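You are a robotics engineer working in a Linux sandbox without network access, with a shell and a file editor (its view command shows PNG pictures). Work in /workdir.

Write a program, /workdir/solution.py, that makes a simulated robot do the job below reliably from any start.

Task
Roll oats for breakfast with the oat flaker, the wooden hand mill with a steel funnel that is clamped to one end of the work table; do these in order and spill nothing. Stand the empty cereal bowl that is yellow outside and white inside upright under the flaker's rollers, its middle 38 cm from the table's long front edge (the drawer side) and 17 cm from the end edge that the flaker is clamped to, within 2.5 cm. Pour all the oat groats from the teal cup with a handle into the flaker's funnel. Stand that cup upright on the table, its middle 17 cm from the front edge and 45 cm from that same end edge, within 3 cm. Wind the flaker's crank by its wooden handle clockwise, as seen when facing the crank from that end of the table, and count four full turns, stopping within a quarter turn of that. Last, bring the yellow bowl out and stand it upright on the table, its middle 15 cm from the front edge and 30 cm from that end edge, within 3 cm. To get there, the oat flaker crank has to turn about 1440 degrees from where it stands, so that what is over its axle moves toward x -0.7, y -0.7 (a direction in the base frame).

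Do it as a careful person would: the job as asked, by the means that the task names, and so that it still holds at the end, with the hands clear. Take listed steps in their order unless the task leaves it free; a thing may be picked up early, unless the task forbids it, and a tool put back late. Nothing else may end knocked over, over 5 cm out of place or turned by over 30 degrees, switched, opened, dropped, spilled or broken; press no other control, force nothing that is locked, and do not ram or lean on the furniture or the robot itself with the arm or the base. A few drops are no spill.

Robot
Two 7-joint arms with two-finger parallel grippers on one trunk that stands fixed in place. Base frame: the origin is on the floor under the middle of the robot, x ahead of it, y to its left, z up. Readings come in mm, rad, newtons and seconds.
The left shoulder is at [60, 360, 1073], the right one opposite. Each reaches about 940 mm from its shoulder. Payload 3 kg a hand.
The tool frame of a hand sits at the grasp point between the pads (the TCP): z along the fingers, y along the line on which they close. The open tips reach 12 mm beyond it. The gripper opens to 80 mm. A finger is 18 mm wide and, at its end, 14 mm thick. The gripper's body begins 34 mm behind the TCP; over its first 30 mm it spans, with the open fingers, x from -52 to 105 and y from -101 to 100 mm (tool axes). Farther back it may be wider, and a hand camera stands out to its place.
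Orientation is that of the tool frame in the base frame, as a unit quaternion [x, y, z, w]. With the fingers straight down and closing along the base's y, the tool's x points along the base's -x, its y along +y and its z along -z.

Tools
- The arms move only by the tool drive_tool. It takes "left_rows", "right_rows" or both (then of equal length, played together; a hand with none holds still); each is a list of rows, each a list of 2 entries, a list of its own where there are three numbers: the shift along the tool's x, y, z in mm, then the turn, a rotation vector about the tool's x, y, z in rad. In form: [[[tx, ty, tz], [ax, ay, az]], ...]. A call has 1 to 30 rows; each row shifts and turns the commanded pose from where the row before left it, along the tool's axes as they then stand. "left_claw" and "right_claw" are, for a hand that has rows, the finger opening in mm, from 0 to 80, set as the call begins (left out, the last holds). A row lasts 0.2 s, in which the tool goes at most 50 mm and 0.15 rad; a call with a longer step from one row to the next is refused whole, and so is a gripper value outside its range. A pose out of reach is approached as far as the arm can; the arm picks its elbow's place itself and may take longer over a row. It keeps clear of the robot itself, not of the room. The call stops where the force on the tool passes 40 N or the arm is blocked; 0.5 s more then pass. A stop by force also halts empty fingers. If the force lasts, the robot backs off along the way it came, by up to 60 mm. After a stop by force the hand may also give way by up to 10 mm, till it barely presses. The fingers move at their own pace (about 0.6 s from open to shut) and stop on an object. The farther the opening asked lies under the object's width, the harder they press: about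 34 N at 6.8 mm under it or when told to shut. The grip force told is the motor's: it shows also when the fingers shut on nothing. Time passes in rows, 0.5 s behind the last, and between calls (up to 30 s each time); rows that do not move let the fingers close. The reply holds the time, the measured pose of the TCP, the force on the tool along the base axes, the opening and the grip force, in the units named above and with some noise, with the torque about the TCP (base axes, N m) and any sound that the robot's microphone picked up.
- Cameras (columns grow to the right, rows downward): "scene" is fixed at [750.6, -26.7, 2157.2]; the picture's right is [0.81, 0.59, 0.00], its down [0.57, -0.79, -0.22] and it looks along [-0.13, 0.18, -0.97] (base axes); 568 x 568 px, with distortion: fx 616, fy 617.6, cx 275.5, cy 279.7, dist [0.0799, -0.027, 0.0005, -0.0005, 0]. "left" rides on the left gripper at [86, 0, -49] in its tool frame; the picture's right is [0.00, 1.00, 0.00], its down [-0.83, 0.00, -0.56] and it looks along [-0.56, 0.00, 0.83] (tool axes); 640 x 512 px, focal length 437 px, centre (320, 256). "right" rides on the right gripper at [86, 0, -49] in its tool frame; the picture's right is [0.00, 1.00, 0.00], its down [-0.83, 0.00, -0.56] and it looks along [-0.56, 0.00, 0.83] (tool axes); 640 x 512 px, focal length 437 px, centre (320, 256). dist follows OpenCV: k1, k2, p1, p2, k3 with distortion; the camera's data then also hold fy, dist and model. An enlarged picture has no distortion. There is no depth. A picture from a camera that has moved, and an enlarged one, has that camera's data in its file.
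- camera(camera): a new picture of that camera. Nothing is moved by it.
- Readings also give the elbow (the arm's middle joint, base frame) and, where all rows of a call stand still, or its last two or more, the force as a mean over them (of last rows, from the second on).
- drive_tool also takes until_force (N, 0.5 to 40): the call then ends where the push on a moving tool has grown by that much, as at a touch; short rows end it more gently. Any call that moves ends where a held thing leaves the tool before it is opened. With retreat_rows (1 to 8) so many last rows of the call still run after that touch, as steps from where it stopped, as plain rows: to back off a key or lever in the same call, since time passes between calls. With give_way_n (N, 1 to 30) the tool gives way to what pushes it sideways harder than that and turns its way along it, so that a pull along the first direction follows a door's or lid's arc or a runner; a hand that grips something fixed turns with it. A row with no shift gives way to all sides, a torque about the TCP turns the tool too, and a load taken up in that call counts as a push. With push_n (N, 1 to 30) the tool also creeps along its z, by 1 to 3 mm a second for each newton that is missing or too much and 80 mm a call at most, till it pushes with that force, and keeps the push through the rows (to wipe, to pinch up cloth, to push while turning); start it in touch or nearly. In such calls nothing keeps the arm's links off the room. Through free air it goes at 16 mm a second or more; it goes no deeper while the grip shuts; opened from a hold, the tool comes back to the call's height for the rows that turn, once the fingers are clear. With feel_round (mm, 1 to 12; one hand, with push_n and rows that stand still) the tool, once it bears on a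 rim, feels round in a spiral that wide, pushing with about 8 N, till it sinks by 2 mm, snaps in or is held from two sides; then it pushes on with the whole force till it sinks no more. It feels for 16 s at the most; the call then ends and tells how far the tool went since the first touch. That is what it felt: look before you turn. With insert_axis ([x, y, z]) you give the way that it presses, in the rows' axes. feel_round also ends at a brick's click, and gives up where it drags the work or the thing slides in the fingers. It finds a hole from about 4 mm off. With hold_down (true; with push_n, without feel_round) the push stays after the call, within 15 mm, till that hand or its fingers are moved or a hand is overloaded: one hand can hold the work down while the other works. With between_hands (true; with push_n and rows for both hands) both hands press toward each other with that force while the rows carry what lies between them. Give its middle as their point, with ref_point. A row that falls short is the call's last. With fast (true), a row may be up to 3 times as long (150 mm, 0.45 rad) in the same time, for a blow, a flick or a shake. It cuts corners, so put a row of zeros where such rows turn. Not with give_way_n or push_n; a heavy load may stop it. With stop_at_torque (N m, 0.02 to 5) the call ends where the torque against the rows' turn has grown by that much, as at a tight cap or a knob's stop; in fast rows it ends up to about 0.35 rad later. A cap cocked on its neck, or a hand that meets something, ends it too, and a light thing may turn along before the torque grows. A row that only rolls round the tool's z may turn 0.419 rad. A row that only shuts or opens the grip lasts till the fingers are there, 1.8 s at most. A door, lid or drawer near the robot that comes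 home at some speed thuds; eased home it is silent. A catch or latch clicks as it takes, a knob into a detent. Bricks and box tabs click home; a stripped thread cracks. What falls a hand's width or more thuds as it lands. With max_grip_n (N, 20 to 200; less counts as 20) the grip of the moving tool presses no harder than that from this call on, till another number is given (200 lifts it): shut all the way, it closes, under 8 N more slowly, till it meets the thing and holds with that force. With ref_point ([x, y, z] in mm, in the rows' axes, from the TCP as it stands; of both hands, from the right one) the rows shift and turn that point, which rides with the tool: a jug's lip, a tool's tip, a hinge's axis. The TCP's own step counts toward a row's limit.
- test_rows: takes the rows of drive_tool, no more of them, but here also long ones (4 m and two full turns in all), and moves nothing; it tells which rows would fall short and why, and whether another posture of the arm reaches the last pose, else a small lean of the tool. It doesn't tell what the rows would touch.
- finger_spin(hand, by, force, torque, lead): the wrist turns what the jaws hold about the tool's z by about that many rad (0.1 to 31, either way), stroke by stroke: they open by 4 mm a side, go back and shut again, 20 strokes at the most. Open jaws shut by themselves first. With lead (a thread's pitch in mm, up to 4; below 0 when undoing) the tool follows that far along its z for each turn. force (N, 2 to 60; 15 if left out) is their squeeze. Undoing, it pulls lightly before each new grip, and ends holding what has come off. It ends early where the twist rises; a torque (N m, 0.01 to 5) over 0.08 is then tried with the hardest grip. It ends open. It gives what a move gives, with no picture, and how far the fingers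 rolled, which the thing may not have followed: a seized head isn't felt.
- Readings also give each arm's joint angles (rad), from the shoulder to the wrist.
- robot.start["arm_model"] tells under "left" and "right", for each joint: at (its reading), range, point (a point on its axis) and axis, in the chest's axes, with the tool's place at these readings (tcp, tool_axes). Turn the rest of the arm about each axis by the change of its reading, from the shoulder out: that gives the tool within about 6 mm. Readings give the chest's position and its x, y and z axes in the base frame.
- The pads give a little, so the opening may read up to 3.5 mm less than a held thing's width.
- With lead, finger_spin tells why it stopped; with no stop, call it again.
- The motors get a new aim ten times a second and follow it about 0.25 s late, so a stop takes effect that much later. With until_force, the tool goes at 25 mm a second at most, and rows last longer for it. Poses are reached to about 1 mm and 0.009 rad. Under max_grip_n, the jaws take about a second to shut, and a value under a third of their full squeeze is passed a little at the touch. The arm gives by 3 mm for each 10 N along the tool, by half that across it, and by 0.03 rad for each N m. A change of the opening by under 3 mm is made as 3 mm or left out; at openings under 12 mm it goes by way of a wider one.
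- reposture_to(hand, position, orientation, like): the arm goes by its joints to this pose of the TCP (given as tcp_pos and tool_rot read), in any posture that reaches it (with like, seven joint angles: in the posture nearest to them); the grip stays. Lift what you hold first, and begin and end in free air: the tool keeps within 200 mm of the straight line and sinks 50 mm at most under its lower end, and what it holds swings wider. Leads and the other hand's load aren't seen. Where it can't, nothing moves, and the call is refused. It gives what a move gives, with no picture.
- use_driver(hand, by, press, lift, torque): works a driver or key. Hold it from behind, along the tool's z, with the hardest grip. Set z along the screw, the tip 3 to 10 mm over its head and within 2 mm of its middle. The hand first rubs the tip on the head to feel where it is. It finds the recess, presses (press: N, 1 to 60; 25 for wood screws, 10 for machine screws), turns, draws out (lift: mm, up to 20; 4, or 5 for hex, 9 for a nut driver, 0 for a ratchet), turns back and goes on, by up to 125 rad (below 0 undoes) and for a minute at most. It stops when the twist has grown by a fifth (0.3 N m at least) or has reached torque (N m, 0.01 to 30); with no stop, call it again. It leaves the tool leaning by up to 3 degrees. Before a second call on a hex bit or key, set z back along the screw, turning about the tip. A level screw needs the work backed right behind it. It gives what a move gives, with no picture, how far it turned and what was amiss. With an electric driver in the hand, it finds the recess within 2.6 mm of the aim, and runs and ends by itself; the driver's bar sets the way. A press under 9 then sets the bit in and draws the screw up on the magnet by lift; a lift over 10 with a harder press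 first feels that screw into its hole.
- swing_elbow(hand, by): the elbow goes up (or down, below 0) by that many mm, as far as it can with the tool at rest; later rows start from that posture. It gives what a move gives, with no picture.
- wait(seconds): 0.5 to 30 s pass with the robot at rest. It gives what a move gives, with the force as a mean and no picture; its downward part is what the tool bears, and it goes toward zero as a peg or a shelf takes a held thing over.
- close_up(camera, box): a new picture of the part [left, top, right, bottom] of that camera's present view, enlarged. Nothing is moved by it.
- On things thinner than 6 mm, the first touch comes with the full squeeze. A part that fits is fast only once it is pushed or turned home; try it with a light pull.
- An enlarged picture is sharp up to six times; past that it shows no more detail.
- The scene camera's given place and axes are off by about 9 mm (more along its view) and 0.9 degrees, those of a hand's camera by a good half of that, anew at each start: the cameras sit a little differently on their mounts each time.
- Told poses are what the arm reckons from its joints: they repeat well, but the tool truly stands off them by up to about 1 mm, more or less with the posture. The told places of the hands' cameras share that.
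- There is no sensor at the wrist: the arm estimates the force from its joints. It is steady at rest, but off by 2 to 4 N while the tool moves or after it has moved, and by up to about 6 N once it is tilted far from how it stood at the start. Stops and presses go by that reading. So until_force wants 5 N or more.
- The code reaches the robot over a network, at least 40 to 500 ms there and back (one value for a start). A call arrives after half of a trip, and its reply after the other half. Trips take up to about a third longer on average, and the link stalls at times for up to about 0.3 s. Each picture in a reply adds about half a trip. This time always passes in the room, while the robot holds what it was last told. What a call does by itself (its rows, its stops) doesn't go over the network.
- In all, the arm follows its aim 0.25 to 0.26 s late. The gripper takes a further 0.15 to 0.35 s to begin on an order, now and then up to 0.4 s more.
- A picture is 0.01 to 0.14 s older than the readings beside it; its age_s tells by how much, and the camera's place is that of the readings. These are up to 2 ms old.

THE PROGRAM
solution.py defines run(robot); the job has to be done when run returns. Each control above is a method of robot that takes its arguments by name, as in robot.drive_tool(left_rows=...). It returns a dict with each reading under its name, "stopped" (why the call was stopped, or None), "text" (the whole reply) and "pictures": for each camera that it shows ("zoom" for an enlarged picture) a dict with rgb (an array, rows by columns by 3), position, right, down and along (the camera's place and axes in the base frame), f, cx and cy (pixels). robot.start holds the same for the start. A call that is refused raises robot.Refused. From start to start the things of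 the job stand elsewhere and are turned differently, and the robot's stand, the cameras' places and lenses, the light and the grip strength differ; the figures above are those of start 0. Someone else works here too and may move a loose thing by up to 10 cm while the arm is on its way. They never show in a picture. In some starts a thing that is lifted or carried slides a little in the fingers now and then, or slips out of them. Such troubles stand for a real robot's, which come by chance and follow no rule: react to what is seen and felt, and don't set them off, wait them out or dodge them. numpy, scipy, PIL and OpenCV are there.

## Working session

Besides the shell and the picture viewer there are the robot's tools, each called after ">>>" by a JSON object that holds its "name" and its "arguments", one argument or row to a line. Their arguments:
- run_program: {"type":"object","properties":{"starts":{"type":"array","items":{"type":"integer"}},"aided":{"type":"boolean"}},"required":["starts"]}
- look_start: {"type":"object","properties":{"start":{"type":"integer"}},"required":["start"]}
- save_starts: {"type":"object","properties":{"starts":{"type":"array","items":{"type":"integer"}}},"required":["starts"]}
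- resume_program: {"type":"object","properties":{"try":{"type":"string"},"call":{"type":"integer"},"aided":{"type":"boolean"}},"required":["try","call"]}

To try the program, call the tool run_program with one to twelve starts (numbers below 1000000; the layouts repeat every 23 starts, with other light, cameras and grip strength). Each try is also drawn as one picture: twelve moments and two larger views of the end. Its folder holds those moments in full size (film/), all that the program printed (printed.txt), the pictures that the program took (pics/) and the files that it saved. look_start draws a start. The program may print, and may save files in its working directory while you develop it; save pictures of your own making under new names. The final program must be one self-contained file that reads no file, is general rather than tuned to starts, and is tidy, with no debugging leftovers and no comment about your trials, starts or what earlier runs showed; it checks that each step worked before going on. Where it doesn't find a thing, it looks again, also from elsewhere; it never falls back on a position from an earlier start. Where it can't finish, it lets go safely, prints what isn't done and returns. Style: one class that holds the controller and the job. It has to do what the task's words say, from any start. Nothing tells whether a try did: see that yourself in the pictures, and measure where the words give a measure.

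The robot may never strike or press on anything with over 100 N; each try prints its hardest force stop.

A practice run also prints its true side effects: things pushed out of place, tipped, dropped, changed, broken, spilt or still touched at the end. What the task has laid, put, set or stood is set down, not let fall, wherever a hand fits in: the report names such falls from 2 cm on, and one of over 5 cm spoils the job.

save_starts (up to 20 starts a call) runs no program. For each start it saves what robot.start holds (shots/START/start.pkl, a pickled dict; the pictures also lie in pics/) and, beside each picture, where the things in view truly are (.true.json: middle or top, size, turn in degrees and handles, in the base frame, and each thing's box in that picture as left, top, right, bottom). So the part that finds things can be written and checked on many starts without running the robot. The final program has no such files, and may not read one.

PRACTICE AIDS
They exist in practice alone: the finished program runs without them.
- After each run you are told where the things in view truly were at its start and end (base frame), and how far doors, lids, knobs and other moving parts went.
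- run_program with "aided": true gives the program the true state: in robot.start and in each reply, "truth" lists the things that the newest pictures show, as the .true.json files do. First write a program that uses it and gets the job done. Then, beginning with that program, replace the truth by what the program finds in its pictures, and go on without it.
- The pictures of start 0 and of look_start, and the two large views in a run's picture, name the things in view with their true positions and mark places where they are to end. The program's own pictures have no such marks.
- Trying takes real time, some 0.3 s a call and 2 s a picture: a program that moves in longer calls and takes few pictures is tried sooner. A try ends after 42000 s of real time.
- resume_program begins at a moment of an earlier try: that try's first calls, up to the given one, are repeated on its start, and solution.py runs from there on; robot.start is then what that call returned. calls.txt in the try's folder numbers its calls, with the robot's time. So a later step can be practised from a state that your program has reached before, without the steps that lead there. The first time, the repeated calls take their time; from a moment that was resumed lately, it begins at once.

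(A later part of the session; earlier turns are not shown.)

```bash
cd /workdir; cat dev/p2_class.py
```

```text
class OatRoller:
    """The controller of both arms, and the job."""

    def __init__(self, robot):
        self.robot = robot
        self.state = dict(robot.start)
        self.chest = shift(robot.start["chest position"])
        self.chest[:3, :3] = np.transpose(robot.start["chest axes"])
        self.arms = {hand: self.arm_model(robot.start["arm_model"][hand]) for hand in HANDS}
        self.command = {hand: self.read_pose(hand) for hand in HANDS}      # in the base frame
        self.table = np.eye(4)                                             # in the base frame
        self.flaker = FLAKER_SEAT.copy()
        self.mounts = {name: np.eye(4) for name in ("scene",) + HANDS}     # the cameras' errors
        self.things = {}                # poses of the bowl and the cup where they stand
        self.held = None                # hand, kind and the thing's pose in the tool frame
        self.crank_angle = 0.0          # from hanging down, in the way that it is to be wound

    # ---- The arms' geometry ----

    @staticmethod
    def arm_model(told):
        """Each joint as a twist matrix, with the arm's other data as arrays."""
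        arm = {key: np.array(told[key], float) for key in ("at", "range", "point", "axis")}
        arm["axis"] /= norm(arm["axis"], axis=1, keepdims=True)
        arm["twist"] = np.zeros((7, 4, 4))
        for twist, axis, point in zip(arm["twist"], arm["axis"], arm["point"]):
            twist[:3, :3] = np.cross(np.eye(3), axis)
            twist[:3, 3] = np.cross(point, axis)
        x, _, z = np.array(told["tool_axes"])
        arm["tool"] = aim(told["tcp"], z, x)
        return arm

    def forward(self, hand, joints):
        """For each posture: the tool's pose, and the joints' points and axes."""
        arm = self.arms[hand]
        link = inv(self.table) @ self.chest
        angles = (joints - arm["at"]).T[:, :, None, None]
        points, axes = [], []
        for angle, twist, axis, point in zip(angles, arm["twist"], arm["axis"], arm["point"]):
            link = link @ (np.eye(4) + np.sin(angle) * twist + (1 - np.cos(angle)) * (twist @ twist))
            points.append(link[:, :3, :3] @ point + link[:, :3, 3])
            axes.append(link[:, :3, :3] @ axis)
        return link @ arm["tool"], np.stack(points, 1), np.stack(axes, 1)

    def track(self, hand, joints, targets, rounds, damping=1e-5):
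        """Postures that reach the targets by the least joint motion, as the arm itself moves,
        and by how much they miss."""
        low, high = self.arms[hand]["range"].T
        for done in range(rounds + 1):
            tool, points, axes = self.forward(hand, joints)
            twist = np.cross(tool[:, :3, :3], targets[:, :3, :3], axis=1).sum(2) / 2
            error = np.c_[(targets - tool)[:, :3, 3] / 1000, twist]
            if done == rounds:
                return joints, norm((targets - tool)[:, :3] * [100, 100, 100, 1], axis=(1, 2))
            jacobian = np.concatenate([np.cross(axes, tool[:, None, :3, 3] - points) / 1000, axes], 2)
            square = jacobian.transpose(0, 2, 1) @ jacobian + damping * np.eye(6)
            step = (jacobian @ np.linalg.solve(square, error[..., None]))[..., 0]
            step /= np.maximum(1, np.abs(step).max(1, keepdims=True) / 0.4)
            joints = np.clip(joints + step, low, high)

    def body(self, hand, joints, opening=80.0, load=None):
        """Balls that cover the arm, the hand and its load: middles for each posture, and radii."""
        tool, points, axes = self.forward(hand, joints)
        shoulder, upper, elbow, wrist = (points[:, index] for index in (0, 2, 3, 4))
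        forearm = axes[:, 4] * np.sign(((wrist - elbow) * axes[:, 4]).sum(1, keepdims=True))
        links = [(shoulder + upper) / 2, upper, elbow]
        links += [wrist - forearm * back for back in (380, 290, 200, 110)]
        links += [wrist + axes[:, 5] * side for side in (-60, 0, 60)]
        fingers = [[0, side * (opening / 2 + out), z, size]
                   for side in (-1, 1) for out, z, size in ((7, 3, 11), (13, -20, 13))]
        balls = np.vstack([HAND_BALLS, fingers])
        middles = [np.stack(links, 1), apply(tool, balls[:, :3])]
        radii = [[85] * 3, [75] * 4, [62] * 3, balls[:, 3]]
        if load is not None:
            middles.append(apply(tool, load[0]))
            radii.append(load[1])
        return np.concatenate(middles, 1), np.concatenate(radii)

    def obstacles(self, hand, ignore=()):
        """What the hand must keep off: boxes, upright cylinders, and balls on the other arm."""
        boxes = ROOM_BOXES + [self.flaker + np.array(box) for box in FLAKER_BOXES]
        axle = self.flaker + CRANK_CENTRE
        if "crank" in ignore:
            boxes.append((axle + [42, -110, -110], axle + [70, 110, 110]))
        else:
            grip = self.crank_point(self.crank_angle)
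            boxes.append((np.minimum(axle, grip) - [38, 16, 16], np.maximum(axle, grip) + [70, 16, 16]))
        cylinders = [(*self.flaker[:2], FUNNEL_RADIUS + 1, 260, FUNNEL_TOP)]
        for kind, pose in self.things.items():
            if kind not in ignore:
                cylinders.append((*pose[:2, 3], RADIUS[kind] + 1, 0, HEIGHT[kind]))
                if kind == "cup":
                    cylinders += [(*apply(pose, U * out)[:2], 12, 0, 66) for out in (48, 70)]
        other = HANDS[1 - HANDS.index(hand)]
        middles, radii = self.body(other, self.joints(other)[None])
        balls = np.c_[middles[0], radii + 15][radii > 50]
        return np.array(boxes, float), np.array(cylinders), np.vstack([balls, [*self.pose(other)[:3, 3], 130]])

    def clearance(self, hand, joints, obstacles, opening=80.0, load=None):
        """For each posture, the least gap to the obstacles and to the arm's own foot."""
        middles, radii = self.body(hand, joints, opening, load)
        boxes, cylinders, balls = obstacles
        x, y, z = np.moveaxis(middles.astype(np.float32), 2, 0)
        gap = np.full(x.shape, np.inf)
        for low, high in boxes:
            outside = [np.maximum(np.maximum(a - c, c - b), 0) for a, b, c in zip(low, high, (x, y, z))]
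            gap = np.minimum(gap, sum(part ** 2 for part in outside))
        for cx, cy, radius, bottom, top in cylinders:
            gap = np.minimum(gap, np.maximum(np.hypot(x - cx, y - cy) - radius, 0) ** 2
                             + np.maximum(np.maximum(bottom - z, z - top), 0) ** 2)
        gap = np.sqrt(gap)
        large = radii > 20
        apart = norm(middles[:, large, None] - balls[:, :3], axis=3) - balls[:, 3]
        gap[:, large] = np.minimum(gap[:, large], apart.min(2))
        sx, sy, sz = self.shoulder(hand)
        foot = np.hypot(np.hypot(x - sx, y - sy), np.maximum(z - sz, 0)) - 110
        gap[:, 6:] = np.minimum(gap[:, 6:], foot[:, 6:])
        return (gap - radii).min(1)

    def strain(self, hand, joints, gap):
        """How poor postures are: near a joint's end, stretched, folded or near an obstacle."""
        low, high = self.arms[hand]["range"].T
        room = np.minimum(joints - low, high - joints)
        cost = (np.maximum(0.5 - room, 0) ** 2).sum(1) * 10
        cost += np.maximum(1.05 - joints[:, 3], 0) ** 2 * 12 + np.maximum(joints[:, 5] - 2.2, 0) ** 2 * 5
        cost += np.maximum(np.abs(joints[:, [0, 2, 4]]) - 1.3, 0).sum(1) * 0.3
        cost += np.maximum(1 - gap / GOOD_CLEARANCE, 0) ** 2 * 3
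        possible = (room.min(1) > 0.12) & (joints[:, 3] > 0.68) & (gap > MIN_CLEARANCE)
        return np.where(possible, cost, np.inf)

    def shoulder(self, hand):
        return apply(inv(self.table) @ self.chest, self.arms[hand]["point"][0])

    def crank_point(self, angle):
        return self.flaker + CRANK_CENTRE + CRANK_RADIUS * (np.sin(angle) * V - np.cos(angle) * UP)

    # ---- Planning ----
    # A plan is a dict: its cost, the arm's first posture, the posture and the pose at which it
    # ends so far, and whatever its stages have noted in it.

    def plans_here(self, hand, **notes):
        """The one plan that begins where the arm is."""
        joints = self.joints(hand)
        return [dict(notes, hand=hand, cost=0.0, first=joints, joints=joints, pose=self.commanded(hand))]

    def plans_from(self, hand, options, opening=80.0, ignore=()):
        """Plans that begin at the options' poses, in the postures that reach them."""
        arm = self.arms[hand]
        shoulder = self.shoulder(hand)
        options = [option for option in options if norm(option["pose"][:3, 3] - shoulder) < 950]
        seeds, targets = [], []
        for option in options:
            ahead = heading(self.table[:3, :3] @ (apply(option["pose"], -200 * UP) - shoulder))
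            for swivel, roll in product((-0.9, 0.0, 0.9), (-2.7, -0.8, 1.1)):
                seeds.append([ahead * arm["axis"][0, 2] + swivel, -0.1, -swivel, 1.9, 0, 1.2, roll])
                targets.append(option["pose"])
        if not seeds:
            return []
        joints, miss = self.track(hand, np.array(seeds), np.array(targets), 22, damping=1e-3)
        gap = self.clearance(hand, joints, self.obstacles(hand, ignore), opening)
        cost = np.where(miss < 2, self.strain(hand, joints, gap), np.inf)
        cost += np.abs(joints - self.joints(hand)).sum(1) * 0.03
        plans = []
        for index, option in enumerate(options):
            kept = []
            for seed in 9 * index + np.argsort(cost[9 * index:9 * index + 9]):
                if np.isfinite(cost[seed]) and all(norm(joints[seed] - other) > 0.5 for other in kept):
                    kept.append(joints[seed])
                    plans.append(dict(option, hand=hand, cost=option.get("cost", 0) + cost[seed],
                                      first=joints[seed], joints=joints[seed]))
        return sorted(plans, key=lambda plan: plan["cost"])

    def extend(self, plans, name, options, opening=80.0, carried=None, ignore=(), keep=60):
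        """The best plans that go on by one stage. options(plan) yields the stage's ways, each
        as a cost, a list of tool poses (noted under the stage's name) and further notes."""
        grown = [dict(plan, **notes, **{name: way}, cost=plan["cost"] + cost, pose=way[-1], parent=index)
                 for index, plan in enumerate(plans) for cost, way, notes in options(plan)]
        if not grown:
            return []
        hand = plans[0]["hand"]
        obstacles = self.obstacles(hand, ignore + (carried,))
        joints = np.array([plan["joints"] for plan in grown])
        ways = np.array([[plans[plan["parent"]]["pose"]] + plan[name] for plan in grown])
        worst, effort = np.zeros((2, len(grown)))
        if carried:
            balls = thing_balls(carried)
            grips = np.array([plan["grip"] for plan in grown])
        for leg in range(ways.shape[1] - 1):
            for targets in steps_between(ways[:, leg], ways[:, leg + 1], 35, 0.2):
                alive = np.flatnonzero(np.isfinite(worst))
                if not len(alive):
                    return []
                reached, miss = self.track(hand, joints[alive], targets[alive], 3)
                load = (apply(grips[alive], balls[:, :3]), balls[:, 3]) if carried else None
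                gap = self.clearance(hand, reached, obstacles, opening, load)
                jump = np.abs(reached - joints[alive]).max(1)
                strain = self.strain(hand, reached, gap) + np.maximum(jump - 0.3, 0) * 5
                worst[alive] = np.maximum(worst[alive], np.where(miss < 2, strain, np.inf))
                effort[alive] += jump * 0.08
                joints[alive] = reached
        for plan, cost, end in zip(grown, worst + effort, joints):
            plan.update(cost=plan["cost"] + cost, joints=end)
        grown = sorted((plan for plan in grown if np.isfinite(plan["cost"])), key=lambda plan: plan["cost"])
        children, best = {}, []
        for plan in grown:
            children[plan["parent"]] = children.get(plan["parent"], 0) + 1
            if children[plan["parent"]] <= max(3, keep // len(plans)):
                best.append(plan)
        return best[:keep]

    @staticmethod
    def bowl_grasps(bowl):
        """Pinches of the bowl's wall: all round it, the hand leaning along the rim or not."""
        for around, lean, side in product(np.arange(0, 360, 24) * DEG, (0, 25, -25, 45, -45), (1, -1)):
            out = level(around)
            down = -np.sin(BOWL_WALL_SLANT) * out - np.cos(BOWL_WALL_SLANT) * UP
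            wall = bowl[:3, 3] + out * (RADIUS["bowl"] - 2) + UP * HEIGHT["bowl"] + down * 15
            yield abs(lean) / 150, aim(wall, down, side * np.cross(UP, out)) @ turn(V, lean * DEG)

    @staticmethod
    def cup_grasps(cup, to_pour):
        """Grips across the cup that keep the fingers and the palm off its handle."""
        slopes = (25, 35, 45) if to_pour else (45, 60, 75)
        for off, slope, side in product((0, 18, -18, 36, -36), slopes, (1,) if to_pour else (1, -1)):
            for behind in (0, 180) if slope > 70 else (0,):
                ahead = level(heading(cup[:, 0]) + (off + behind) * DEG)
                along = np.cos(slope * DEG) * ahead - np.sin(slope * DEG) * UP
                depth, short = np.interp(slope, (45, 60, 75), (15, 19, 23)), np.interp(slope, (35, 75), (7, 4))
                middle = cup[:3, 3] + UP * (HEIGHT["cup"] - depth)
                yield abs(off) / 100, aim(middle - along * short, along, side * UP)

    def plan_pick(self, hand, kind, to_pour=False):
        """Plans that come up to a thing and grasp it."""
        thing = self.things[kind]
        grasps = self.bowl_grasps(thing) if kind == "bowl" else self.cup_grasps(thing, to_pour)
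        options = [dict(cost=cost, pose=grasp @ shift(-STANDOFF * UP), grip=inv(grasp) @ thing)
                   for cost, grasp in grasps]
        plans = self.plans_from(hand, options, OPENING[kind])
        return self.extend(plans, "approach", lambda plan: [(0, [plan["pose"] @ shift(STANDOFF * UP)], {})],
                           OPENING[kind], ignore=(kind,), keep=160)

    def plan_carry(self, plans, kind, spots):
        """Plans that go on to stand the held thing at one of the spots, and to draw the hand back."""
        def ways(plan):
            start = plan["pose"] @ plan["grip"]
            here, facing, tool = start[:3, 3], heading(start[:, 0]), inv(plan["grip"])
            from_above = here[2] > 150
            for (extra, spot), spin in product(spots, np.arange(-150, 151, 30) * DEG):
                aside = np.cross(UP, spot - here) / max(norm(spot - here), 1.0)
                if from_above:
                    routes = [(0, CARRY_HEIGHT, (here + spot) / 2 * [1, 1, 0] + UP * here[2])]
                else:
                    routes = [(cost, height, (here + spot) / 2 * [1, 1, 0] + aside * bend + UP * height)
                              for cost, height, bend in ROUTES]
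                for cost, height, via in routes:
                    places = [here * [1, 1, 0] + UP * max(here[2], CARRY_HEIGHT), via, spot + UP * CARRY_HEIGHT, spot]
                    way = [shift(place) @ turn(UP, facing + spin * share) @ tool
                           for place, share in zip(places, (0, 0.5, 1, 1))]
                    yield extra + cost, way, {}

        plans = self.extend(plans, "carry", ways, CLOSED[kind], kind)
        return self.extend(plans, "retreat", lambda plan: [(0, [plan["pose"] @ shift(-STANDOFF * UP)], {})],
                           OPENING[kind], ignore=(kind,))

    def pouring_way(self, facing, lip, tilts):
        """Poses of the cup, tilted to pour over its rim at the angle lip from its handle."""
        ahead = level(facing + lip)
        poses = []
        for tilt in tilts:
            height = FUNNEL_TOP + LIP_GAP + HEIGHT["cup"] * max(np.cos(tilt), 0)
            poses.append(shift(self.flaker - ahead * LIP_SHORT + UP * height) @ turn(np.cross(UP, ahead), tilt)
                         @ shift(-ahead * RADIUS["cup"] - UP * HEIGHT["cup"]) @ turn(UP, facing))
        return poses

    def plan_pour(self, plans):
        """Plans that go on to bring the held cup over the funnel, to tip it and to right it."""
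        def raises(plan):
            start = plan["pose"] @ plan["grip"]
            here, facing, tool = start[:3, 3], heading(start[:, 0]), inv(plan["grip"])
            fingers = heading(tool[:, 2])
            for spin, off in product(np.arange(-120, 121, 20) * DEG, (25, -25, 45, -45, 65, -65, 85, -85)):
                lip = fingers + off * DEG
                if abs(wrap(lip)) > 44 * DEG:
                    over = self.pouring_way(facing + spin, lip, [0])[0]
                    away = (here - over[:3, 3]) * [1, 1, 0]
                    beside = over[:3, 3] + away / norm(away) * min(norm(away), 190) + UP * 10
                    way = [shift(here * [1, 1, 0] + UP * max(here[2], 90)) @ turn(UP, facing),
                           shift(beside) @ turn(UP, facing + spin * 0.8), over]
                    yield 0, [pose @ tool for pose in way], dict(facing=facing + spin, lip=lip)

        def tips(plan):
            way = self.pouring_way(plan["facing"], plan["lip"], np.linspace(0, POUR_TILT, 9)[1:])
            return [(0, [pose @ inv(plan["grip"]) for pose in way], {})]

        plans = self.extend(plans, "raise", raises, CLOSED["cup"], "cup", keep=900)
        plans = self.extend(plans, "tip", tips, CLOSED["cup"], "cup")
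        return self.extend(plans, "right", lambda plan: [(0, plan["tip"][-2::-1] + plan["raise"][-1:], {})],
                           CLOSED["cup"], "cup", keep=30)

    def crank_pose(self, angle, roll, slant):
        """The tool on the crank's handle: slanted to the axle, and rolled about it."""
        along = np.cos(slant) * U - np.sin(slant) * UP
        return shift(self.crank_point(angle)) @ turn(U, roll) @ aim(-4 * along, along, -U)

    def crank_stroke(self, start, end, roll, slant):
        """The poses of one stroke, in which the hand turns with the handle."""
        return [self.crank_pose(angle, roll + angle - start, slant) for angle in np.linspace(start, end, 10)]

    def plan_crank(self, hand, angles):
        """Plans that take the crank's handle and wind it from each of these angles to the next."""
        options = [dict(pose=self.crank_pose(angles[0], roll * DEG, slant * DEG) @ shift(-STANDOFF * UP),
                        roll=roll * DEG, slant=slant * DEG)
                   for roll, slant in product((-135, -45, 45), (15, 25, 35, 45, 55, 65))]
        plans = self.plans_from(hand, options, OPENING["crank"])
        for start, end in zip(angles, angles[1:]):
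            plans = self.extend(
                plans, "stroke",
                lambda plan: [(0, self.crank_stroke(start, end, plan["roll"], plan["slant"])[::3], {})],
                OPENING["crank"], ignore=("crank",), keep=25)
        return plans
```

```bash
cd /workdir; cat dev/p3_move.py dev/p4_see.py
```

```text
    # ---- Moving ----

    def read_pose(self, hand):
        """The tool's measured pose in the base frame."""
        pose = shift(self.state[hand + "_tcp_pos"])
        pose[:3, :3] = Rotation.from_quat(self.state[hand + "_tool_rot"]).as_matrix()
        return pose

    def pose(self, hand):
        return inv(self.table) @ self.read_pose(hand)

    def commanded(self, hand):
        return inv(self.table) @ self.command[hand]

    def joints(self, hand):
        return np.array(self.state[hand + "_joint angles"], float)

    def width(self, hand):
        return self.state[hand + "_width"]

    def rows(self, hand, way, step, swing):
        """The rows that lead along a way of tool poses, and the pose after each."""
        poses = [self.commanded(hand)]
        for end in way:
            poses += [pose[0] for pose in steps_between(poses[-1][None], end[None], step, swing)]
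        moves = [inv(before) @ after for before, after in zip(poses, poses[1:])]
        return [[move[:3, 3].tolist(), Rotation.from_matrix(move[:3, :3]).as_rotvec().tolist()]
                for move in moves], poses[1:]

    def move(self, hand, way, step=30.0, swing=0.1, give=3.0, **options):
        """Drive the tool along a way. Returns whether it got to within give of the end."""
        rows, poses = self.rows(hand, way, step, swing)
        for first in range(0, len(rows), 30):
            part = rows[first:first + 30]
            self.state.update(self.robot.drive_tool(**{hand + "_rows": part}, **options))
            self.command[hand] = self.table @ poses[first + len(part) - 1]
            off = inv(self.command[hand]) @ self.read_pose(hand)
            if (self.state["stopped"] or norm(off[:3, 3]) > give
                    or Rotation.from_matrix(off[:3, :3]).magnitude() > 0.01 * give):
                self.command[hand] = self.read_pose(hand)
                return False
        return True

    def set_fingers(self, hand, opening):
        self.state.update(self.robot.drive_tool(**{hand + "_rows": [STILL] * 4, hand + "_claw": opening}))
        if self.state["stopped"]:
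            self.command[hand] = self.read_pose(hand)

    def follows(self, hand, way):
        """Whether the arm, as it stands, tells that it can follow this way."""
        rows, _ = self.rows(hand, way, 1000, 2)
        return "fall short" not in self.robot.test_rows(**{hand + "_rows": rows})["text"]

    def travel(self, hand, goal):
        """Bring the empty hand into a posture by its joints, on a way that is clear."""
        start = self.joints(hand)
        ends = np.array([start, goal])
        tools = self.forward(hand, ends)[0]
        routes = [[start, goal]]
        for rise in (100, 200, 320):
            lifted, miss = self.track(hand, ends, shift(UP * rise) @ tools, 12, damping=1e-2)
            routes += [[start, lifted[0], goal], [start, lifted[1], goal], [start, *lifted, goal]]
        rest = self.rest_posture(hand)
        routes += [route[:2] + [rest] + route[2:] for route in routes[3::3]] + [[start, rest, goal]]
        obstacles = self.obstacles(hand)
        wanted = np.minimum(self.clearance(hand, ends, obstacles, self.width(hand)), 60)
        best = None
        for route in routes:
            dense = np.vstack([np.linspace(a, b, 20) for a, b in zip(route, route[1:])])
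            gaps = self.clearance(hand, dense, obstacles, self.width(hand))
            along = np.r_[0, np.cumsum(norm(np.diff(self.forward(hand, dense)[0][:, :3, 3], axis=0), axis=1))]
            needed = np.minimum(60, np.minimum(wanted[0] + along / 5, wanted[1] + (along[-1] - along) / 5))
            cost = np.maximum(needed - gaps, 0).max() / 8 + np.abs(np.diff(route, axis=0)).max(1).sum()
            if gaps.min() > min(wanted.min(), 15) - 3 and (best is None or cost < best[0]):
                best = cost, route
        if best is None:
            return False
        for a, b in zip(best[1], best[1][1:]):
            count = int(np.abs(b - a).max() / 1.0) + 1
            for joints in np.linspace(a, b, count + 1)[1:]:
                if not self.reposture(hand, joints):
                    return False
        return True

    def reposture(self, hand, joints):
        target = self.table @ self.forward(hand, joints[None])[0][0]
        try:
            self.state.update(self.robot.reposture_to(
                hand=hand, position=target[:3, 3].tolist(), like=joints.tolist(),
                orientation=Rotation.from_matrix(target[:3, :3]).as_quat().tolist()))
        except self.robot.Refused:
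            return False
        there = not self.state["stopped"] and norm((self.read_pose(hand) - target)[:3, 3]) < 3
        self.command[hand] = target if there else self.read_pose(hand)
        return there

    def rest_posture(self, hand):
        """The arm drawn in and turned outwards, the hand high over the floor."""
        return np.array([-0.25, -0.6, 0, 1.7, 0, 2.0, -0.6])

    def rest(self, hand):
        goal = self.rest_posture(hand)
        return np.abs(self.joints(hand) - goal).max() < 0.2 or self.travel(hand, goal)

    # ---- Seeing ----

    def view(self, name, picture=None):
        """A camera's picture as layers that bring out the things, with the camera's data."""
        picture = picture or self.robot.camera(camera=name)["pictures"][name]
        rgb = cv2.GaussianBlur(np.asarray(picture["rgb"], np.float32), (0, 0), 0.7) + 8
        red, green, blue = cv2.split(rgb)
        total = red + green + blue
        view = dict(name=name, told=aim(picture["position"], np.array(picture["along"]), np.array(picture["right"])),
                    focal=np.array([picture["f"], picture.get("fy", picture["f"])]),
                    centre=np.array([picture["cx"], picture["cy"]]) - 0.5, dist=picture.get("dist", (0, 0)),
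                    colour=np.log(rgb), light=np.log(total), blue=np.log(blue), green=np.log(green),
                    teal=(np.minimum(green, blue) - red) / (total + 30), grey=(blue - red) / (blue + red))
        if name in HANDS:
            view["opening"] = self.width(name)
            view["pads"] = view["light"].copy()
            hidden = np.zeros(total.shape, np.uint8)
            for side in (-1, 1):
                corners = [[x, side * (view["opening"] / 2 + y), z] for x in (-12, 12)
                           for y, z in ((-2, 15), (17, 15), (-2, -25), (30, -25))]
                outline = self.pixels(view, apply(self.owner_pose(view, "hand"), np.array(corners)))
                cv2.fillConvexPoly(hidden, cv2.convexHull(outline.astype(np.int32)), 1)
            for layer in ("colour", "light", "blue", "green", "teal", "grey"):
                view[layer][hidden > 0] = np.nan
        return view

    def eye(self, view):
        """The camera's true pose, as far as it is known."""
        return inv(self.table) @ view["told"] @ self.mounts[view["name"]]

    def owner_pose(self, view, owner):
        """The pose of the table, of the flaker, or of the hand that took the picture."""
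        if owner == "hand":
            return inv(self.table) @ view["told"] @ inv(CAMERA)
        return shift(self.flaker) if owner == "flaker" else np.eye(4)

    def pixels(self, view, points):
        local = apply(inv(self.eye(view)), points)
        flat = local[..., :2] / np.maximum(local[..., 2:], 1e-3)
        square = np.minimum((flat ** 2).sum(-1, keepdims=True), 2)
        flat = flat * (1 + view["dist"][0] * square + view["dist"][1] * square ** 2)
        return np.clip(flat * view["focal"] + view["centre"], -2000, 2000).astype(np.float32)

    def sample(self, view, layer, points):
        """A layer's values where the points show; NaN where they are not in sight."""
        where = self.pixels(view, points).reshape(-1, points.shape[-2], 2)
        parts = [cv2.remap(view[layer], where[first:first + 30000], None, cv2.INTER_LINEAR,
                           borderMode=cv2.BORDER_CONSTANT, borderValue=(np.nan,) * 4)
                 for first in range(0, len(where), 30000)]
        return np.concatenate(parts).reshape(points.shape[:-1] + view[layer].shape[2:])

    def contrast(self, view, layer, points, across, full):
        """For each point, by what share of full the layer drops from -across to +across."""
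        drop = self.sample(view, layer, points - across) - self.sample(view, layer, points + across)
        return np.clip((norm(drop, axis=-1) if layer == "colour" else drop) / full, -0.3, 1)

    def pad_edges(self, view):
        """Edges of the dark finger pads: points, the way into the dark, and the way along."""
        edges = []
        for side in (-1, 1):
            back = side * (view["opening"] / 2 + PAD_THICKNESS)
            edges += [([PAD_SIDE, back, z], -side * V, UP) for z in np.linspace(PAD_HEEL + 2, PAD_TIP - 2, 7)]
            edges += [([x, back, PAD_HEEL], -side * V, U) for x in np.linspace(-1, PAD_SIDE - 2, 4)]
            edges += [([PAD_SIDE, back - side * y, PAD_TIP], -UP, V) for y in np.linspace(2, 7, 5)]
        return np.array(edges, float).transpose(1, 0, 2)

    def table_edges(self, view):
        """The table's outline near its corner, as the camera sees it: points, out and along."""
        eye = self.eye(view)[:3, 3]
        edges = [([u, 0, -TABLE_THICKNESS * (eye[1] < 0)], -V, U) for u in np.arange(30, 700, 25)]
        edges += [([0, v, -TABLE_THICKNESS * (eye[0] < 0)], -U, V) for v in np.arange(30, 330, 15)]
        return np.array(edges, float).transpose(1, 0, 2)

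    @staticmethod
    def funnel_edges():
        """The funnel's rim, on the flaker: points, out and along."""
        out = level(np.arange(40) * 9 * DEG)
        return np.array([out * FUNNEL_RADIUS + UP * FUNNEL_TOP, out, np.cross(UP, out)])

    def find_pads(self, views):
        """Set a hand camera's place by where the hand's own finger pads show."""
        name = views[0]["name"]
        for reach, step in ((16, 1.6), (2, 0.5)):
            offsets = grid(reach, step, 3)
            score = 0
            for view in views:
                points, across, _ = self.pad_edges(view)
                hand = self.owner_pose(view, "hand")
                moved = apply(hand, points) - (offsets @ self.eye(view)[:3, :3].T)[:, None]
                score += share(self.contrast(view, "pads", moved, across @ hand[:3, :3].T * step, 0.6), 1.0)
            self.mounts[name] = self.mounts[name] @ shift(offsets[score.argmax()])
            if step > 1:
                quality = score.max() / len(views)
        return quality

    def find_funnel(self, view, near, reach):
        """The likeliest places of the flaker, by the funnel's dark steel disc, with their scores."""
        rim, out, _ = self.funnel_edges()[:, ::2]
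        places = near + grid(reach, 4 if reach > 100 else 2)
        edge = share(self.contrast(view, "grey", places[:, None] + rim, out * 4.5, 0.2), 0.8)
        places, edge = places[edge > 0.3], edge[edge > 0.3]
        if not len(places):
            return []
        inside = self.sample(view, "light", places[:, None] + np.vstack([rim - out * 14, rim - out * 32]))
        around = np.nan_to_num(self.sample(view, "light", places[:, None] + rim + out * 25), nan=6).mean(1)
        score = edge * np.minimum(((inside < around[:, None]).mean(1) + 0.1) / 0.6, 1)
        found = []
        for index in np.argsort(-score)[:300]:
            if all(norm(places[index] - place) > 40 for _, place in found):
                found.append((score[index], places[index]))
        return found[:3]

    def find_heading(self, views):
        """Turn the table's frame about the flaker till its edges lie on those in the pictures."""
        angles = np.arange(-20, 20.1, 0.4) * DEG
        turns = np.array([shift(self.flaker) @ turn(UP, angle) @ shift(-self.flaker) for angle in angles])
        score = 0
        for view in views:
            points, out, _ = self.table_edges(view)
            score += np.nansum(self.contrast(view, "colour", apply(turns, points), out * 7, 0.35), 1)
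        self.table = self.table @ turns[score.argmax()]

    def sight_edges(self, view, owner, layer, edges, reach):
        """Rays from the camera to the strongest steps of a layer within reach across the edges."""
        points, across, along = edges
        pose = self.owner_pose(view, owner)
        offsets = np.linspace(-reach, reach, 41)
        length = {"table": 8.0, "flaker": 2.0, "hand": 0.4}[owner]
        spots = points[:, None] + across[:, None] * offsets[:, None]
        profile = sum(self.sample(view, layer, apply(pose, spots + along[:, None] * length * side))
                      for side in (-1, -0.5, 0, 0.5, 1)) / 5
        drop = profile[:, :-4] - profile[:, 4:]
        drop = norm(drop, axis=-1) if layer == "colour" else drop
        seen = np.isfinite(drop).all(1)
        found = spots[seen, drop[seen].argmax(1) + 2]
        rays = apply(inv(self.eye(view)) @ pose, found)
        return view, owner, points[seen], along[seen], rays / norm(rays, axis=1, keepdims=True)

    def adjust(self, views):
        """Fit the table, the flaker's seat and the cameras' mounts to the edges in the pictures.
        Returns for the table, the flaker and the hands what share of their edges then fits."""
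        def misses(values, sights):
            self.table = shift(values[:3] + UP * TABLE_HEIGHT) @ turn(UP, values[3])
            self.flaker = FLAKER_SEAT + [*values[4:6], 0]
            for name, error in zip(self.mounts, values[6:].reshape(3, 6)):
                self.mounts[name] = shift(error[:3]) @ turn(error[3:])
            result = []
            for view, owner, points, along, rays in sights:
                local = inv(self.eye(view)) @ self.owner_pose(view, owner)
                normal = np.cross(apply(local, points), along @ local[:3, :3].T)
                result.append((normal * rays).sum(1) / norm(normal, axis=1) * view["focal"][0])
            return result

        spread = np.r_[1e4, 1e4, 2, 10, 1, 4, [8] * 3, [0.6 * DEG] * 3, ([4] * 3 + [0.35 * DEG] * 3) * 2]
        values = np.concatenate([self.table[:3, 3] - UP * TABLE_HEIGHT, [heading(self.table[:, 0])],
                                 (self.flaker - FLAKER_SEAT)[:2]]
                                + [np.r_[mount[:3, 3], Rotation.from_matrix(mount[:3, :3]).as_rotvec()]
                                   for mount in self.mounts.values()])
        for reach in (14, 8, 5):
            sights = []
            for view in views:
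                sights.append(self.sight_edges(view, "table", "colour", self.table_edges(view), reach))
                if self.sees_into_funnel(view):
                    sights.append(self.sight_edges(view, "flaker", "grey", self.funnel_edges(), reach * 0.7))
                if view["name"] in HANDS:
                    sights.append(self.sight_edges(view, "hand", "pads", self.pad_edges(view), 2))
            values = least_squares(lambda x: np.r_[np.arcsinh(np.concatenate(misses(x, sights))) / 2, x / spread],
                                   values, x_scale=np.minimum(spread, np.r_[5, 5, 5, DEG, [10] * 20]), max_nfev=30).x
            result = misses(values, sights)
        return {owner: np.mean(np.abs(np.concatenate(
            [[9]] + [miss for miss, sight in zip(result, sights) if sight[1] == owner])) < 2)
            for owner in ("table", "flaker", "hand")}

    def sees_into_funnel(self, view):
        """Whether the camera looks down steeply enough for the rim to be the funnel's outline."""
        way = self.eye(view)[:3, 3] - self.flaker - UP * FUNNEL_TOP
        return norm(way[:2]) < 0.65 * way[2]

    def rim_score(self, view, kind, poses, width):
        """How well the bowl's or the cup's rim shows with the thing at each of these poses."""
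        out = level(np.arange(36) * 10 * DEG)
        top, across = UP * HEIGHT[kind], out @ poses[0, :3, :3].T * width
        if kind == "bowl":
            return self.contrast(view, "blue", apply(poses, top + out * BOWL_WHITE), across, 0.45)
        outline = self.contrast(view, "teal", apply(poses, top + out * RADIUS["cup"]), across, 0.22)
        mouth = self.contrast(view, "green", apply(poses, top + out * CUP_MOUTH), -across, 0.5)
        rim = self.sample(view, "teal", apply(poses, top + out * (CUP_MOUTH + RADIUS["cup"]) / 2))
        eye = apply(inv(poses[len(poses) // 2]), self.eye(view)[:3, 3])
        wall_shows = out @ eye > RADIUS["cup"]
        return np.where(wall_shows, mouth * np.clip(rim / 0.04, 0, 1), outline)

    def search(self, views, kind, near, reach, least=0.6):
        """The best place for a thing within reach of a pose, shifted level, and its score.
        least is the share of the rim that has to be in sight for a full score."""
        best = near
        for span, step, width in ((reach, 4 if reach > 150 else 2, 3.0), (4, 0.5, 1.2)):
            poses = np.tile(best, (len(grid(span, step)), 1, 1))
            poses[:, :3, 3] += grid(span, step)
            scores = np.array([share(self.rim_score(view, kind, poses, width), least) for view in views])
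            index = (np.maximum(scores, 0) ** 2).sum(0).argmax()
            best = poses[index]
            if step > 1:
                quality = scores[:, index].max()
        return best, quality

    def handle_heading(self, views, cup):
        """The cup's pose turned about its axis to where its handle shows."""
        poses = np.array([cup @ turn(UP, angle) for angle in np.arange(-180, 180, 2) * DEG])
        score = 0
        for view in views:
            middle, left, right = (np.clip(self.sample(view, "teal", apply(poses, CUP_HANDLE + V * side)), -0.1, 0.1)
                                   for side in (0, 11, -11))
            score += np.nansum(2 * middle - left - right, 1)
        score = np.convolve(np.tile(score, 3), np.hanning(9), "same")[len(poses):-len(poses)]
        return poses[score.argmax()]
```

```bash
cd /workdir; cat dev/e4.py dev/truth.py dev/off1.py dev/off3.py dev/mont.py
```

```text
import pickle
def tr(rep):
    t=rep['truth']; return {x['name']:x for x in t}
def run(robot):
    np.set_printoptions(suppress=True,precision=2,linewidth=200)
    o=OatRoller(robot); T=tr(robot.start)
    o.table=shift(T['work table']['top'])@turn(UP,-45*DEG)@shift([-950,-400,0]); Ti=inv(o.table)
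    o.things={'bowl':shift(apply(Ti,np.array(T['cereal bowl']['centre']))*[1,1,0]),'cup':shift(apply(Ti,np.array(T['groat scoop']['centre']))*[1,1,0]-23.5*V)@turn(UP,90*DEG)}
    def st(n,h='right'):
        print(n,'t',o.state['time_s'],o.pose(h)[:3,3],o.joints(h),'F',o.state[h+'_wrist_force'],'w',o.width(h),o.state[h+'_grasp_force'],o.state['stopped'],[l for l in o.state['text'].split('\n') if not l.startswith(('left','right','chest','time'))])
    def pic(h='right',n=None):
        r=robot.camera(camera=h)
        for k,x in tr(r).items():
            if k in('cereal bowl','groat scoop'): print('    ',k,apply(Ti,np.array(x['centre'])),x['yaw'],x['tilt'],x['foot_top_z'],{a:b for a,b in x.items() if a not in('name','centre','size','yaw','tilt','foot_top_z','box')})
    print(o.rest('left')); st('rest','left')
    h='right'
    p=o.plan_carry(o.plan_pick(h,'bowl'),'bowl',[(0,BOWL_UNDER_ROLLERS)])[0]
    print(p['first'],p['grip']); print(o.travel(h,p['first'])); st('pre'); pic()
    print(o.follows(h,p['approach']+p['carry']))
    o.move(h,p['approach'],step=15,right_claw=36); st('at'); pic()
    o.set_fingers(h,0); st('closed'); pic()
    o.move(h,p['carry'][:1],step=12); st('lifted'); pic()
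    o.move(h,p['carry'][1:3]); st('over'); pic(); pic('scene')
    o.move(h,[shift(8*UP)@p['carry'][3]],step=12); st('low')
    o.move(h,[shift(-6*UP)@p['carry'][3]],step=2,until_force=7); st('down'); print(p['carry'][3][:3,3])
    o.set_fingers(h,36); st('open')
    o.move(h,p['retreat'],step=20); st('back'); pic(); print(p['joints'])
    o.things['bowl']=shift(BOWL_UNDER_ROLLERS)
    p=o.plan_carry(o.plan_pour(o.plan_pick(h,'cup',True)),'cup',[(0,CUP_PLACE)])[0]
    print(p['first'],p['grip'],p['lip']/DEG,p['facing']/DEG); o.set_fingers(h,80); print(o.travel(h,p['first'])); st('pre'); pic()
    print(o.follows(h,p['approach']+p['raise']+p['tip']))
    o.move(h,p['approach'],step=15); st('at'); pic()
    o.set_fingers(h,0); st('closed'); pic()
    o.move(h,p['raise']); st('raised'); pic()
    for t in(30,50,60,70,80,88,96,104,112,120,125):
        o.move(h,[o.pouring_way(p['facing'],p['lip'],[t*DEG])[0]@inv(p['grip'])],swing=.05); st(f'tilt {t}')
        if t>=60: pic()
        if t in(88,104,125): pic('scene')
    o.move(h,p['right']); st('righted'); pic()
    o.move(h,p['carry'][:3]); st('over'); 
    o.move(h,[shift(8*UP)@p['carry'][3]],step=12); st('low')
    o.move(h,[shift(-6*UP)@p['carry'][3]],step=2,until_force=7); st('down'); print(p['carry'][3][:3,3])
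    o.set_fingers(h,80); st('open')
    o.move(h,p['retreat'],step=20); st('back'); pic(); print(p['joints']); pic('scene')
import json,pickle,numpy as np
u=np.array([1,-1,0])/2**.5; v=np.array([1,1,0])/2**.5; B=np.column_stack([u,v,[0,0,1]])
def load(s):
    T={}
    for c in ['scene','left','right']:
        for t in json.load(open(f'/workdir/shots/{s}/pics/000_{c}.true.json'))['things']: T.setdefault(t['name'],t)
    c=np.array(T['work table']['top'])-950*u-400*v
    a=np.radians(T['groat scoop']['yaw']); 
    cup=np.array(T['groat scoop']['centre'])+23.5*np.array([np.cos(a),np.sin(a),0]); cup[2]=900
    bowl=np.array(T['cereal bowl']['centre']); bowl[2]=900
    return pickle.load(open(f'/workdir/shots/{s}/start.pkl','rb')),dict(corner=c,cup=cup,bowl=bowl,hopper=np.array(T['oat flaker hopper']['centre']),T=T)
import sys,time; sys.path.insert(0,'/workdir/dev')
import truth as TR, numpy as np
src=''.join(open(f'/workdir/dev/{n}.py').read() for n in('p0_head','p2_class','p3_move'))
exec(src)
np.set_printoptions(suppress=True,precision=2,linewidth=200)
class Rb: pass
def mk(s):
    d,t=TR.load(s); r=Rb(); r.start=d; o=OatRoller(r)
    o.table=shift(t['corner'])@turn(UP,-45*DEG)
    Ti=inv(o.table)
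    o.things={'bowl':shift(apply(Ti,t['bowl'])),'cup':shift(apply(Ti,t['cup']))@turn(UP,90*DEG)}
    for h in HANDS:
        q=o.rest_posture(h); o.state[h+'_joint angles']=q; P=o.table@o.forward(h,q[None])[0][0]
        o.state[h+'_tcp_pos']=P[:3,3]; o.state[h+'_tool_rot']=Rotation.from_matrix(P[:3,:3]).as_quat()
    return o
def c(p): return '%5.2f'%p[0]['cost'] if p else '  -  '
if __name__=='__main__':
  for s in map(int,sys.argv[1:]):
    o=mk(s); t0=time.time(); out=f'{s:2d} '
    p=o.plan_carry(o.plan_pick('right','bowl'),'bowl',[(0,BOWL_UNDER_ROLLERS)]); out+='bowl '+c(p)+' %.0fs'%(time.time()-t0)
    o.things['bowl']=shift(BOWL_UNDER_ROLLERS)
    for h in HANDS:
        p=o.plan_pour(o.plan_pick(h,'cup',True)); out+=f' | pour {h} '+c(p)
        p=o.plan_carry(p,'cup',[(0,CUP_PLACE)]); out+=' '+c(p)+' %.0fs'%(time.time()-t0)
    o.things['cup']=shift(CUP_PLACE)@turn(UP,90*DEG)
    p=o.plan_crank('left',np.arange(17)*90*DEG); out+=' | crank '+c(p)+(' %d %d'%(round(p[0]['roll']/DEG),round(p[0]['slant']/DEG)) if p else '')+' %.0fs'%(time.time()-t0)
    p=o.plan_carry(o.plan_pick('right','bowl'),'bowl',[(0,BOWL_PLACE)]); out+=' | out '+c(p)+' %.0fs'%(time.time()-t0)
    print(out,flush=True)
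import sys,time; sys.path.insert(0,'/workdir/dev')
import truth as TR, numpy as np
exec(''.join(open(f'/workdir/dev/{n}.py').read() for n in('p0_head','p2_class','p3_move','p4_see')))
np.set_printoptions(suppress=True,precision=1,linewidth=220)
class Rb: pass
for s in range(int(sys.argv[1]),int(sys.argv[2])):
    t0=time.time()
    d,t=TR.load(s); r=Rb(); r.start=d; o=OatRoller(r); P=d['pictures']
    o.table=shift([600,200,900])@turn(UP,TABLE_HEADING)
    q=[o.find_pads([o.view(h,P[h])]) for h in HANDS]
    vs=[o.view(h,P[h]) for h in('scene',)+HANDS]
    f=o.find_funnel(vs[0],0*U,480)
    o.table=o.table@shift(f[0][1]-FLAKER_SEAT)
    true=shift(t['corner'])@turn(UP,-45*DEG)
    e0=(inv(true)@o.table)[:2,3]
    o.table=true@shift([2,-2,0])
    o.find_heading(vs[1:]); yaw=heading(o.table[:,0])/DEG
    ok=o.adjust(vs)
    E=inv(true)@o.table
    out=f'{s:2d} pads {q[0]:.2f} {q[1]:.2f} fun '+' '.join('%.2f'%x[0] for x in f[:2])+f' {e0} yaw {yaw:.1f} tab {E[:3,3]} {heading(E[:,0])/DEG:.1f} fl {apply(E,o.flaker)[:2]-FLAKER_SEAT[:2]} '+' '.join('%.2f'%x for x in ok.values())
    for k in('bowl','cup'):
        b,qq=o.search(vs,k,shift([350,220,0]),400)
        out+=f' | {k} {qq:.2f} {(apply(o.table,b[:3,3])-t[k])[:2]}'
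    out+=' h %.0f'%(heading(o.handle_heading(vs,b)[:,0])/DEG)+' %.0fs'%(time.time()-t0)
    print(out,flush=True)
import sys
from PIL import Image, ImageDraw
import os
out,cols,w=sys.argv[1],int(sys.argv[2]),int(sys.argv[3]); fs=sys.argv[4:]
ims=[Image.open(f).convert('RGB') for f in fs]
h=int(w*ims[0].height/ims[0].width)
W=Image.new('RGB',(w*cols,h*((len(fs)+cols-1)//cols)))
for i,im in enumerate(ims):
    im=im.resize((w,h),Image.LANCZOS); ImageDraw.Draw(im).text((3,3),fs[i][-28:],fill=(255,0,0)); W.paste(im,((i%cols)*w,(i//cols)*h))
W.save(out)
```

View /workdir/start0/pics/000_scene.png

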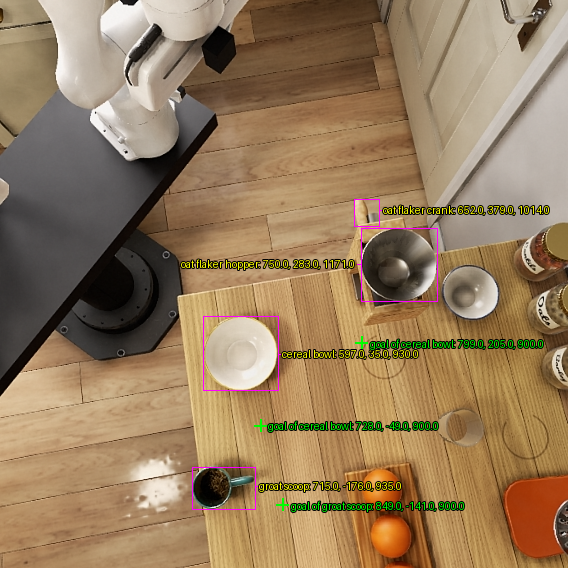

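```bash
cd /workdir; ls runs/*; ls runs/006/* | head -80; cat runs/006/*/printed.txt | cut -c1-260 | head -120
```

```text
runs/003_start0:
calls.txt
film
film.png
pics
printed.txt
solution.py

runs/004_start0:
calls.txt
film
film.png
log.pkl
pics
printed.txt
solution.py

runs/005_start0:
calls.txt
film
film.png
log.pkl
pics
printed.txt
solution.py

runs/006_start1:
calls.txt
film
film.png
pics
printed.txt
solution.pyls: cannot access 'runs/006/*': No such file or directory
cat: 'runs/006/*/printed.txt': No such file or directory
```

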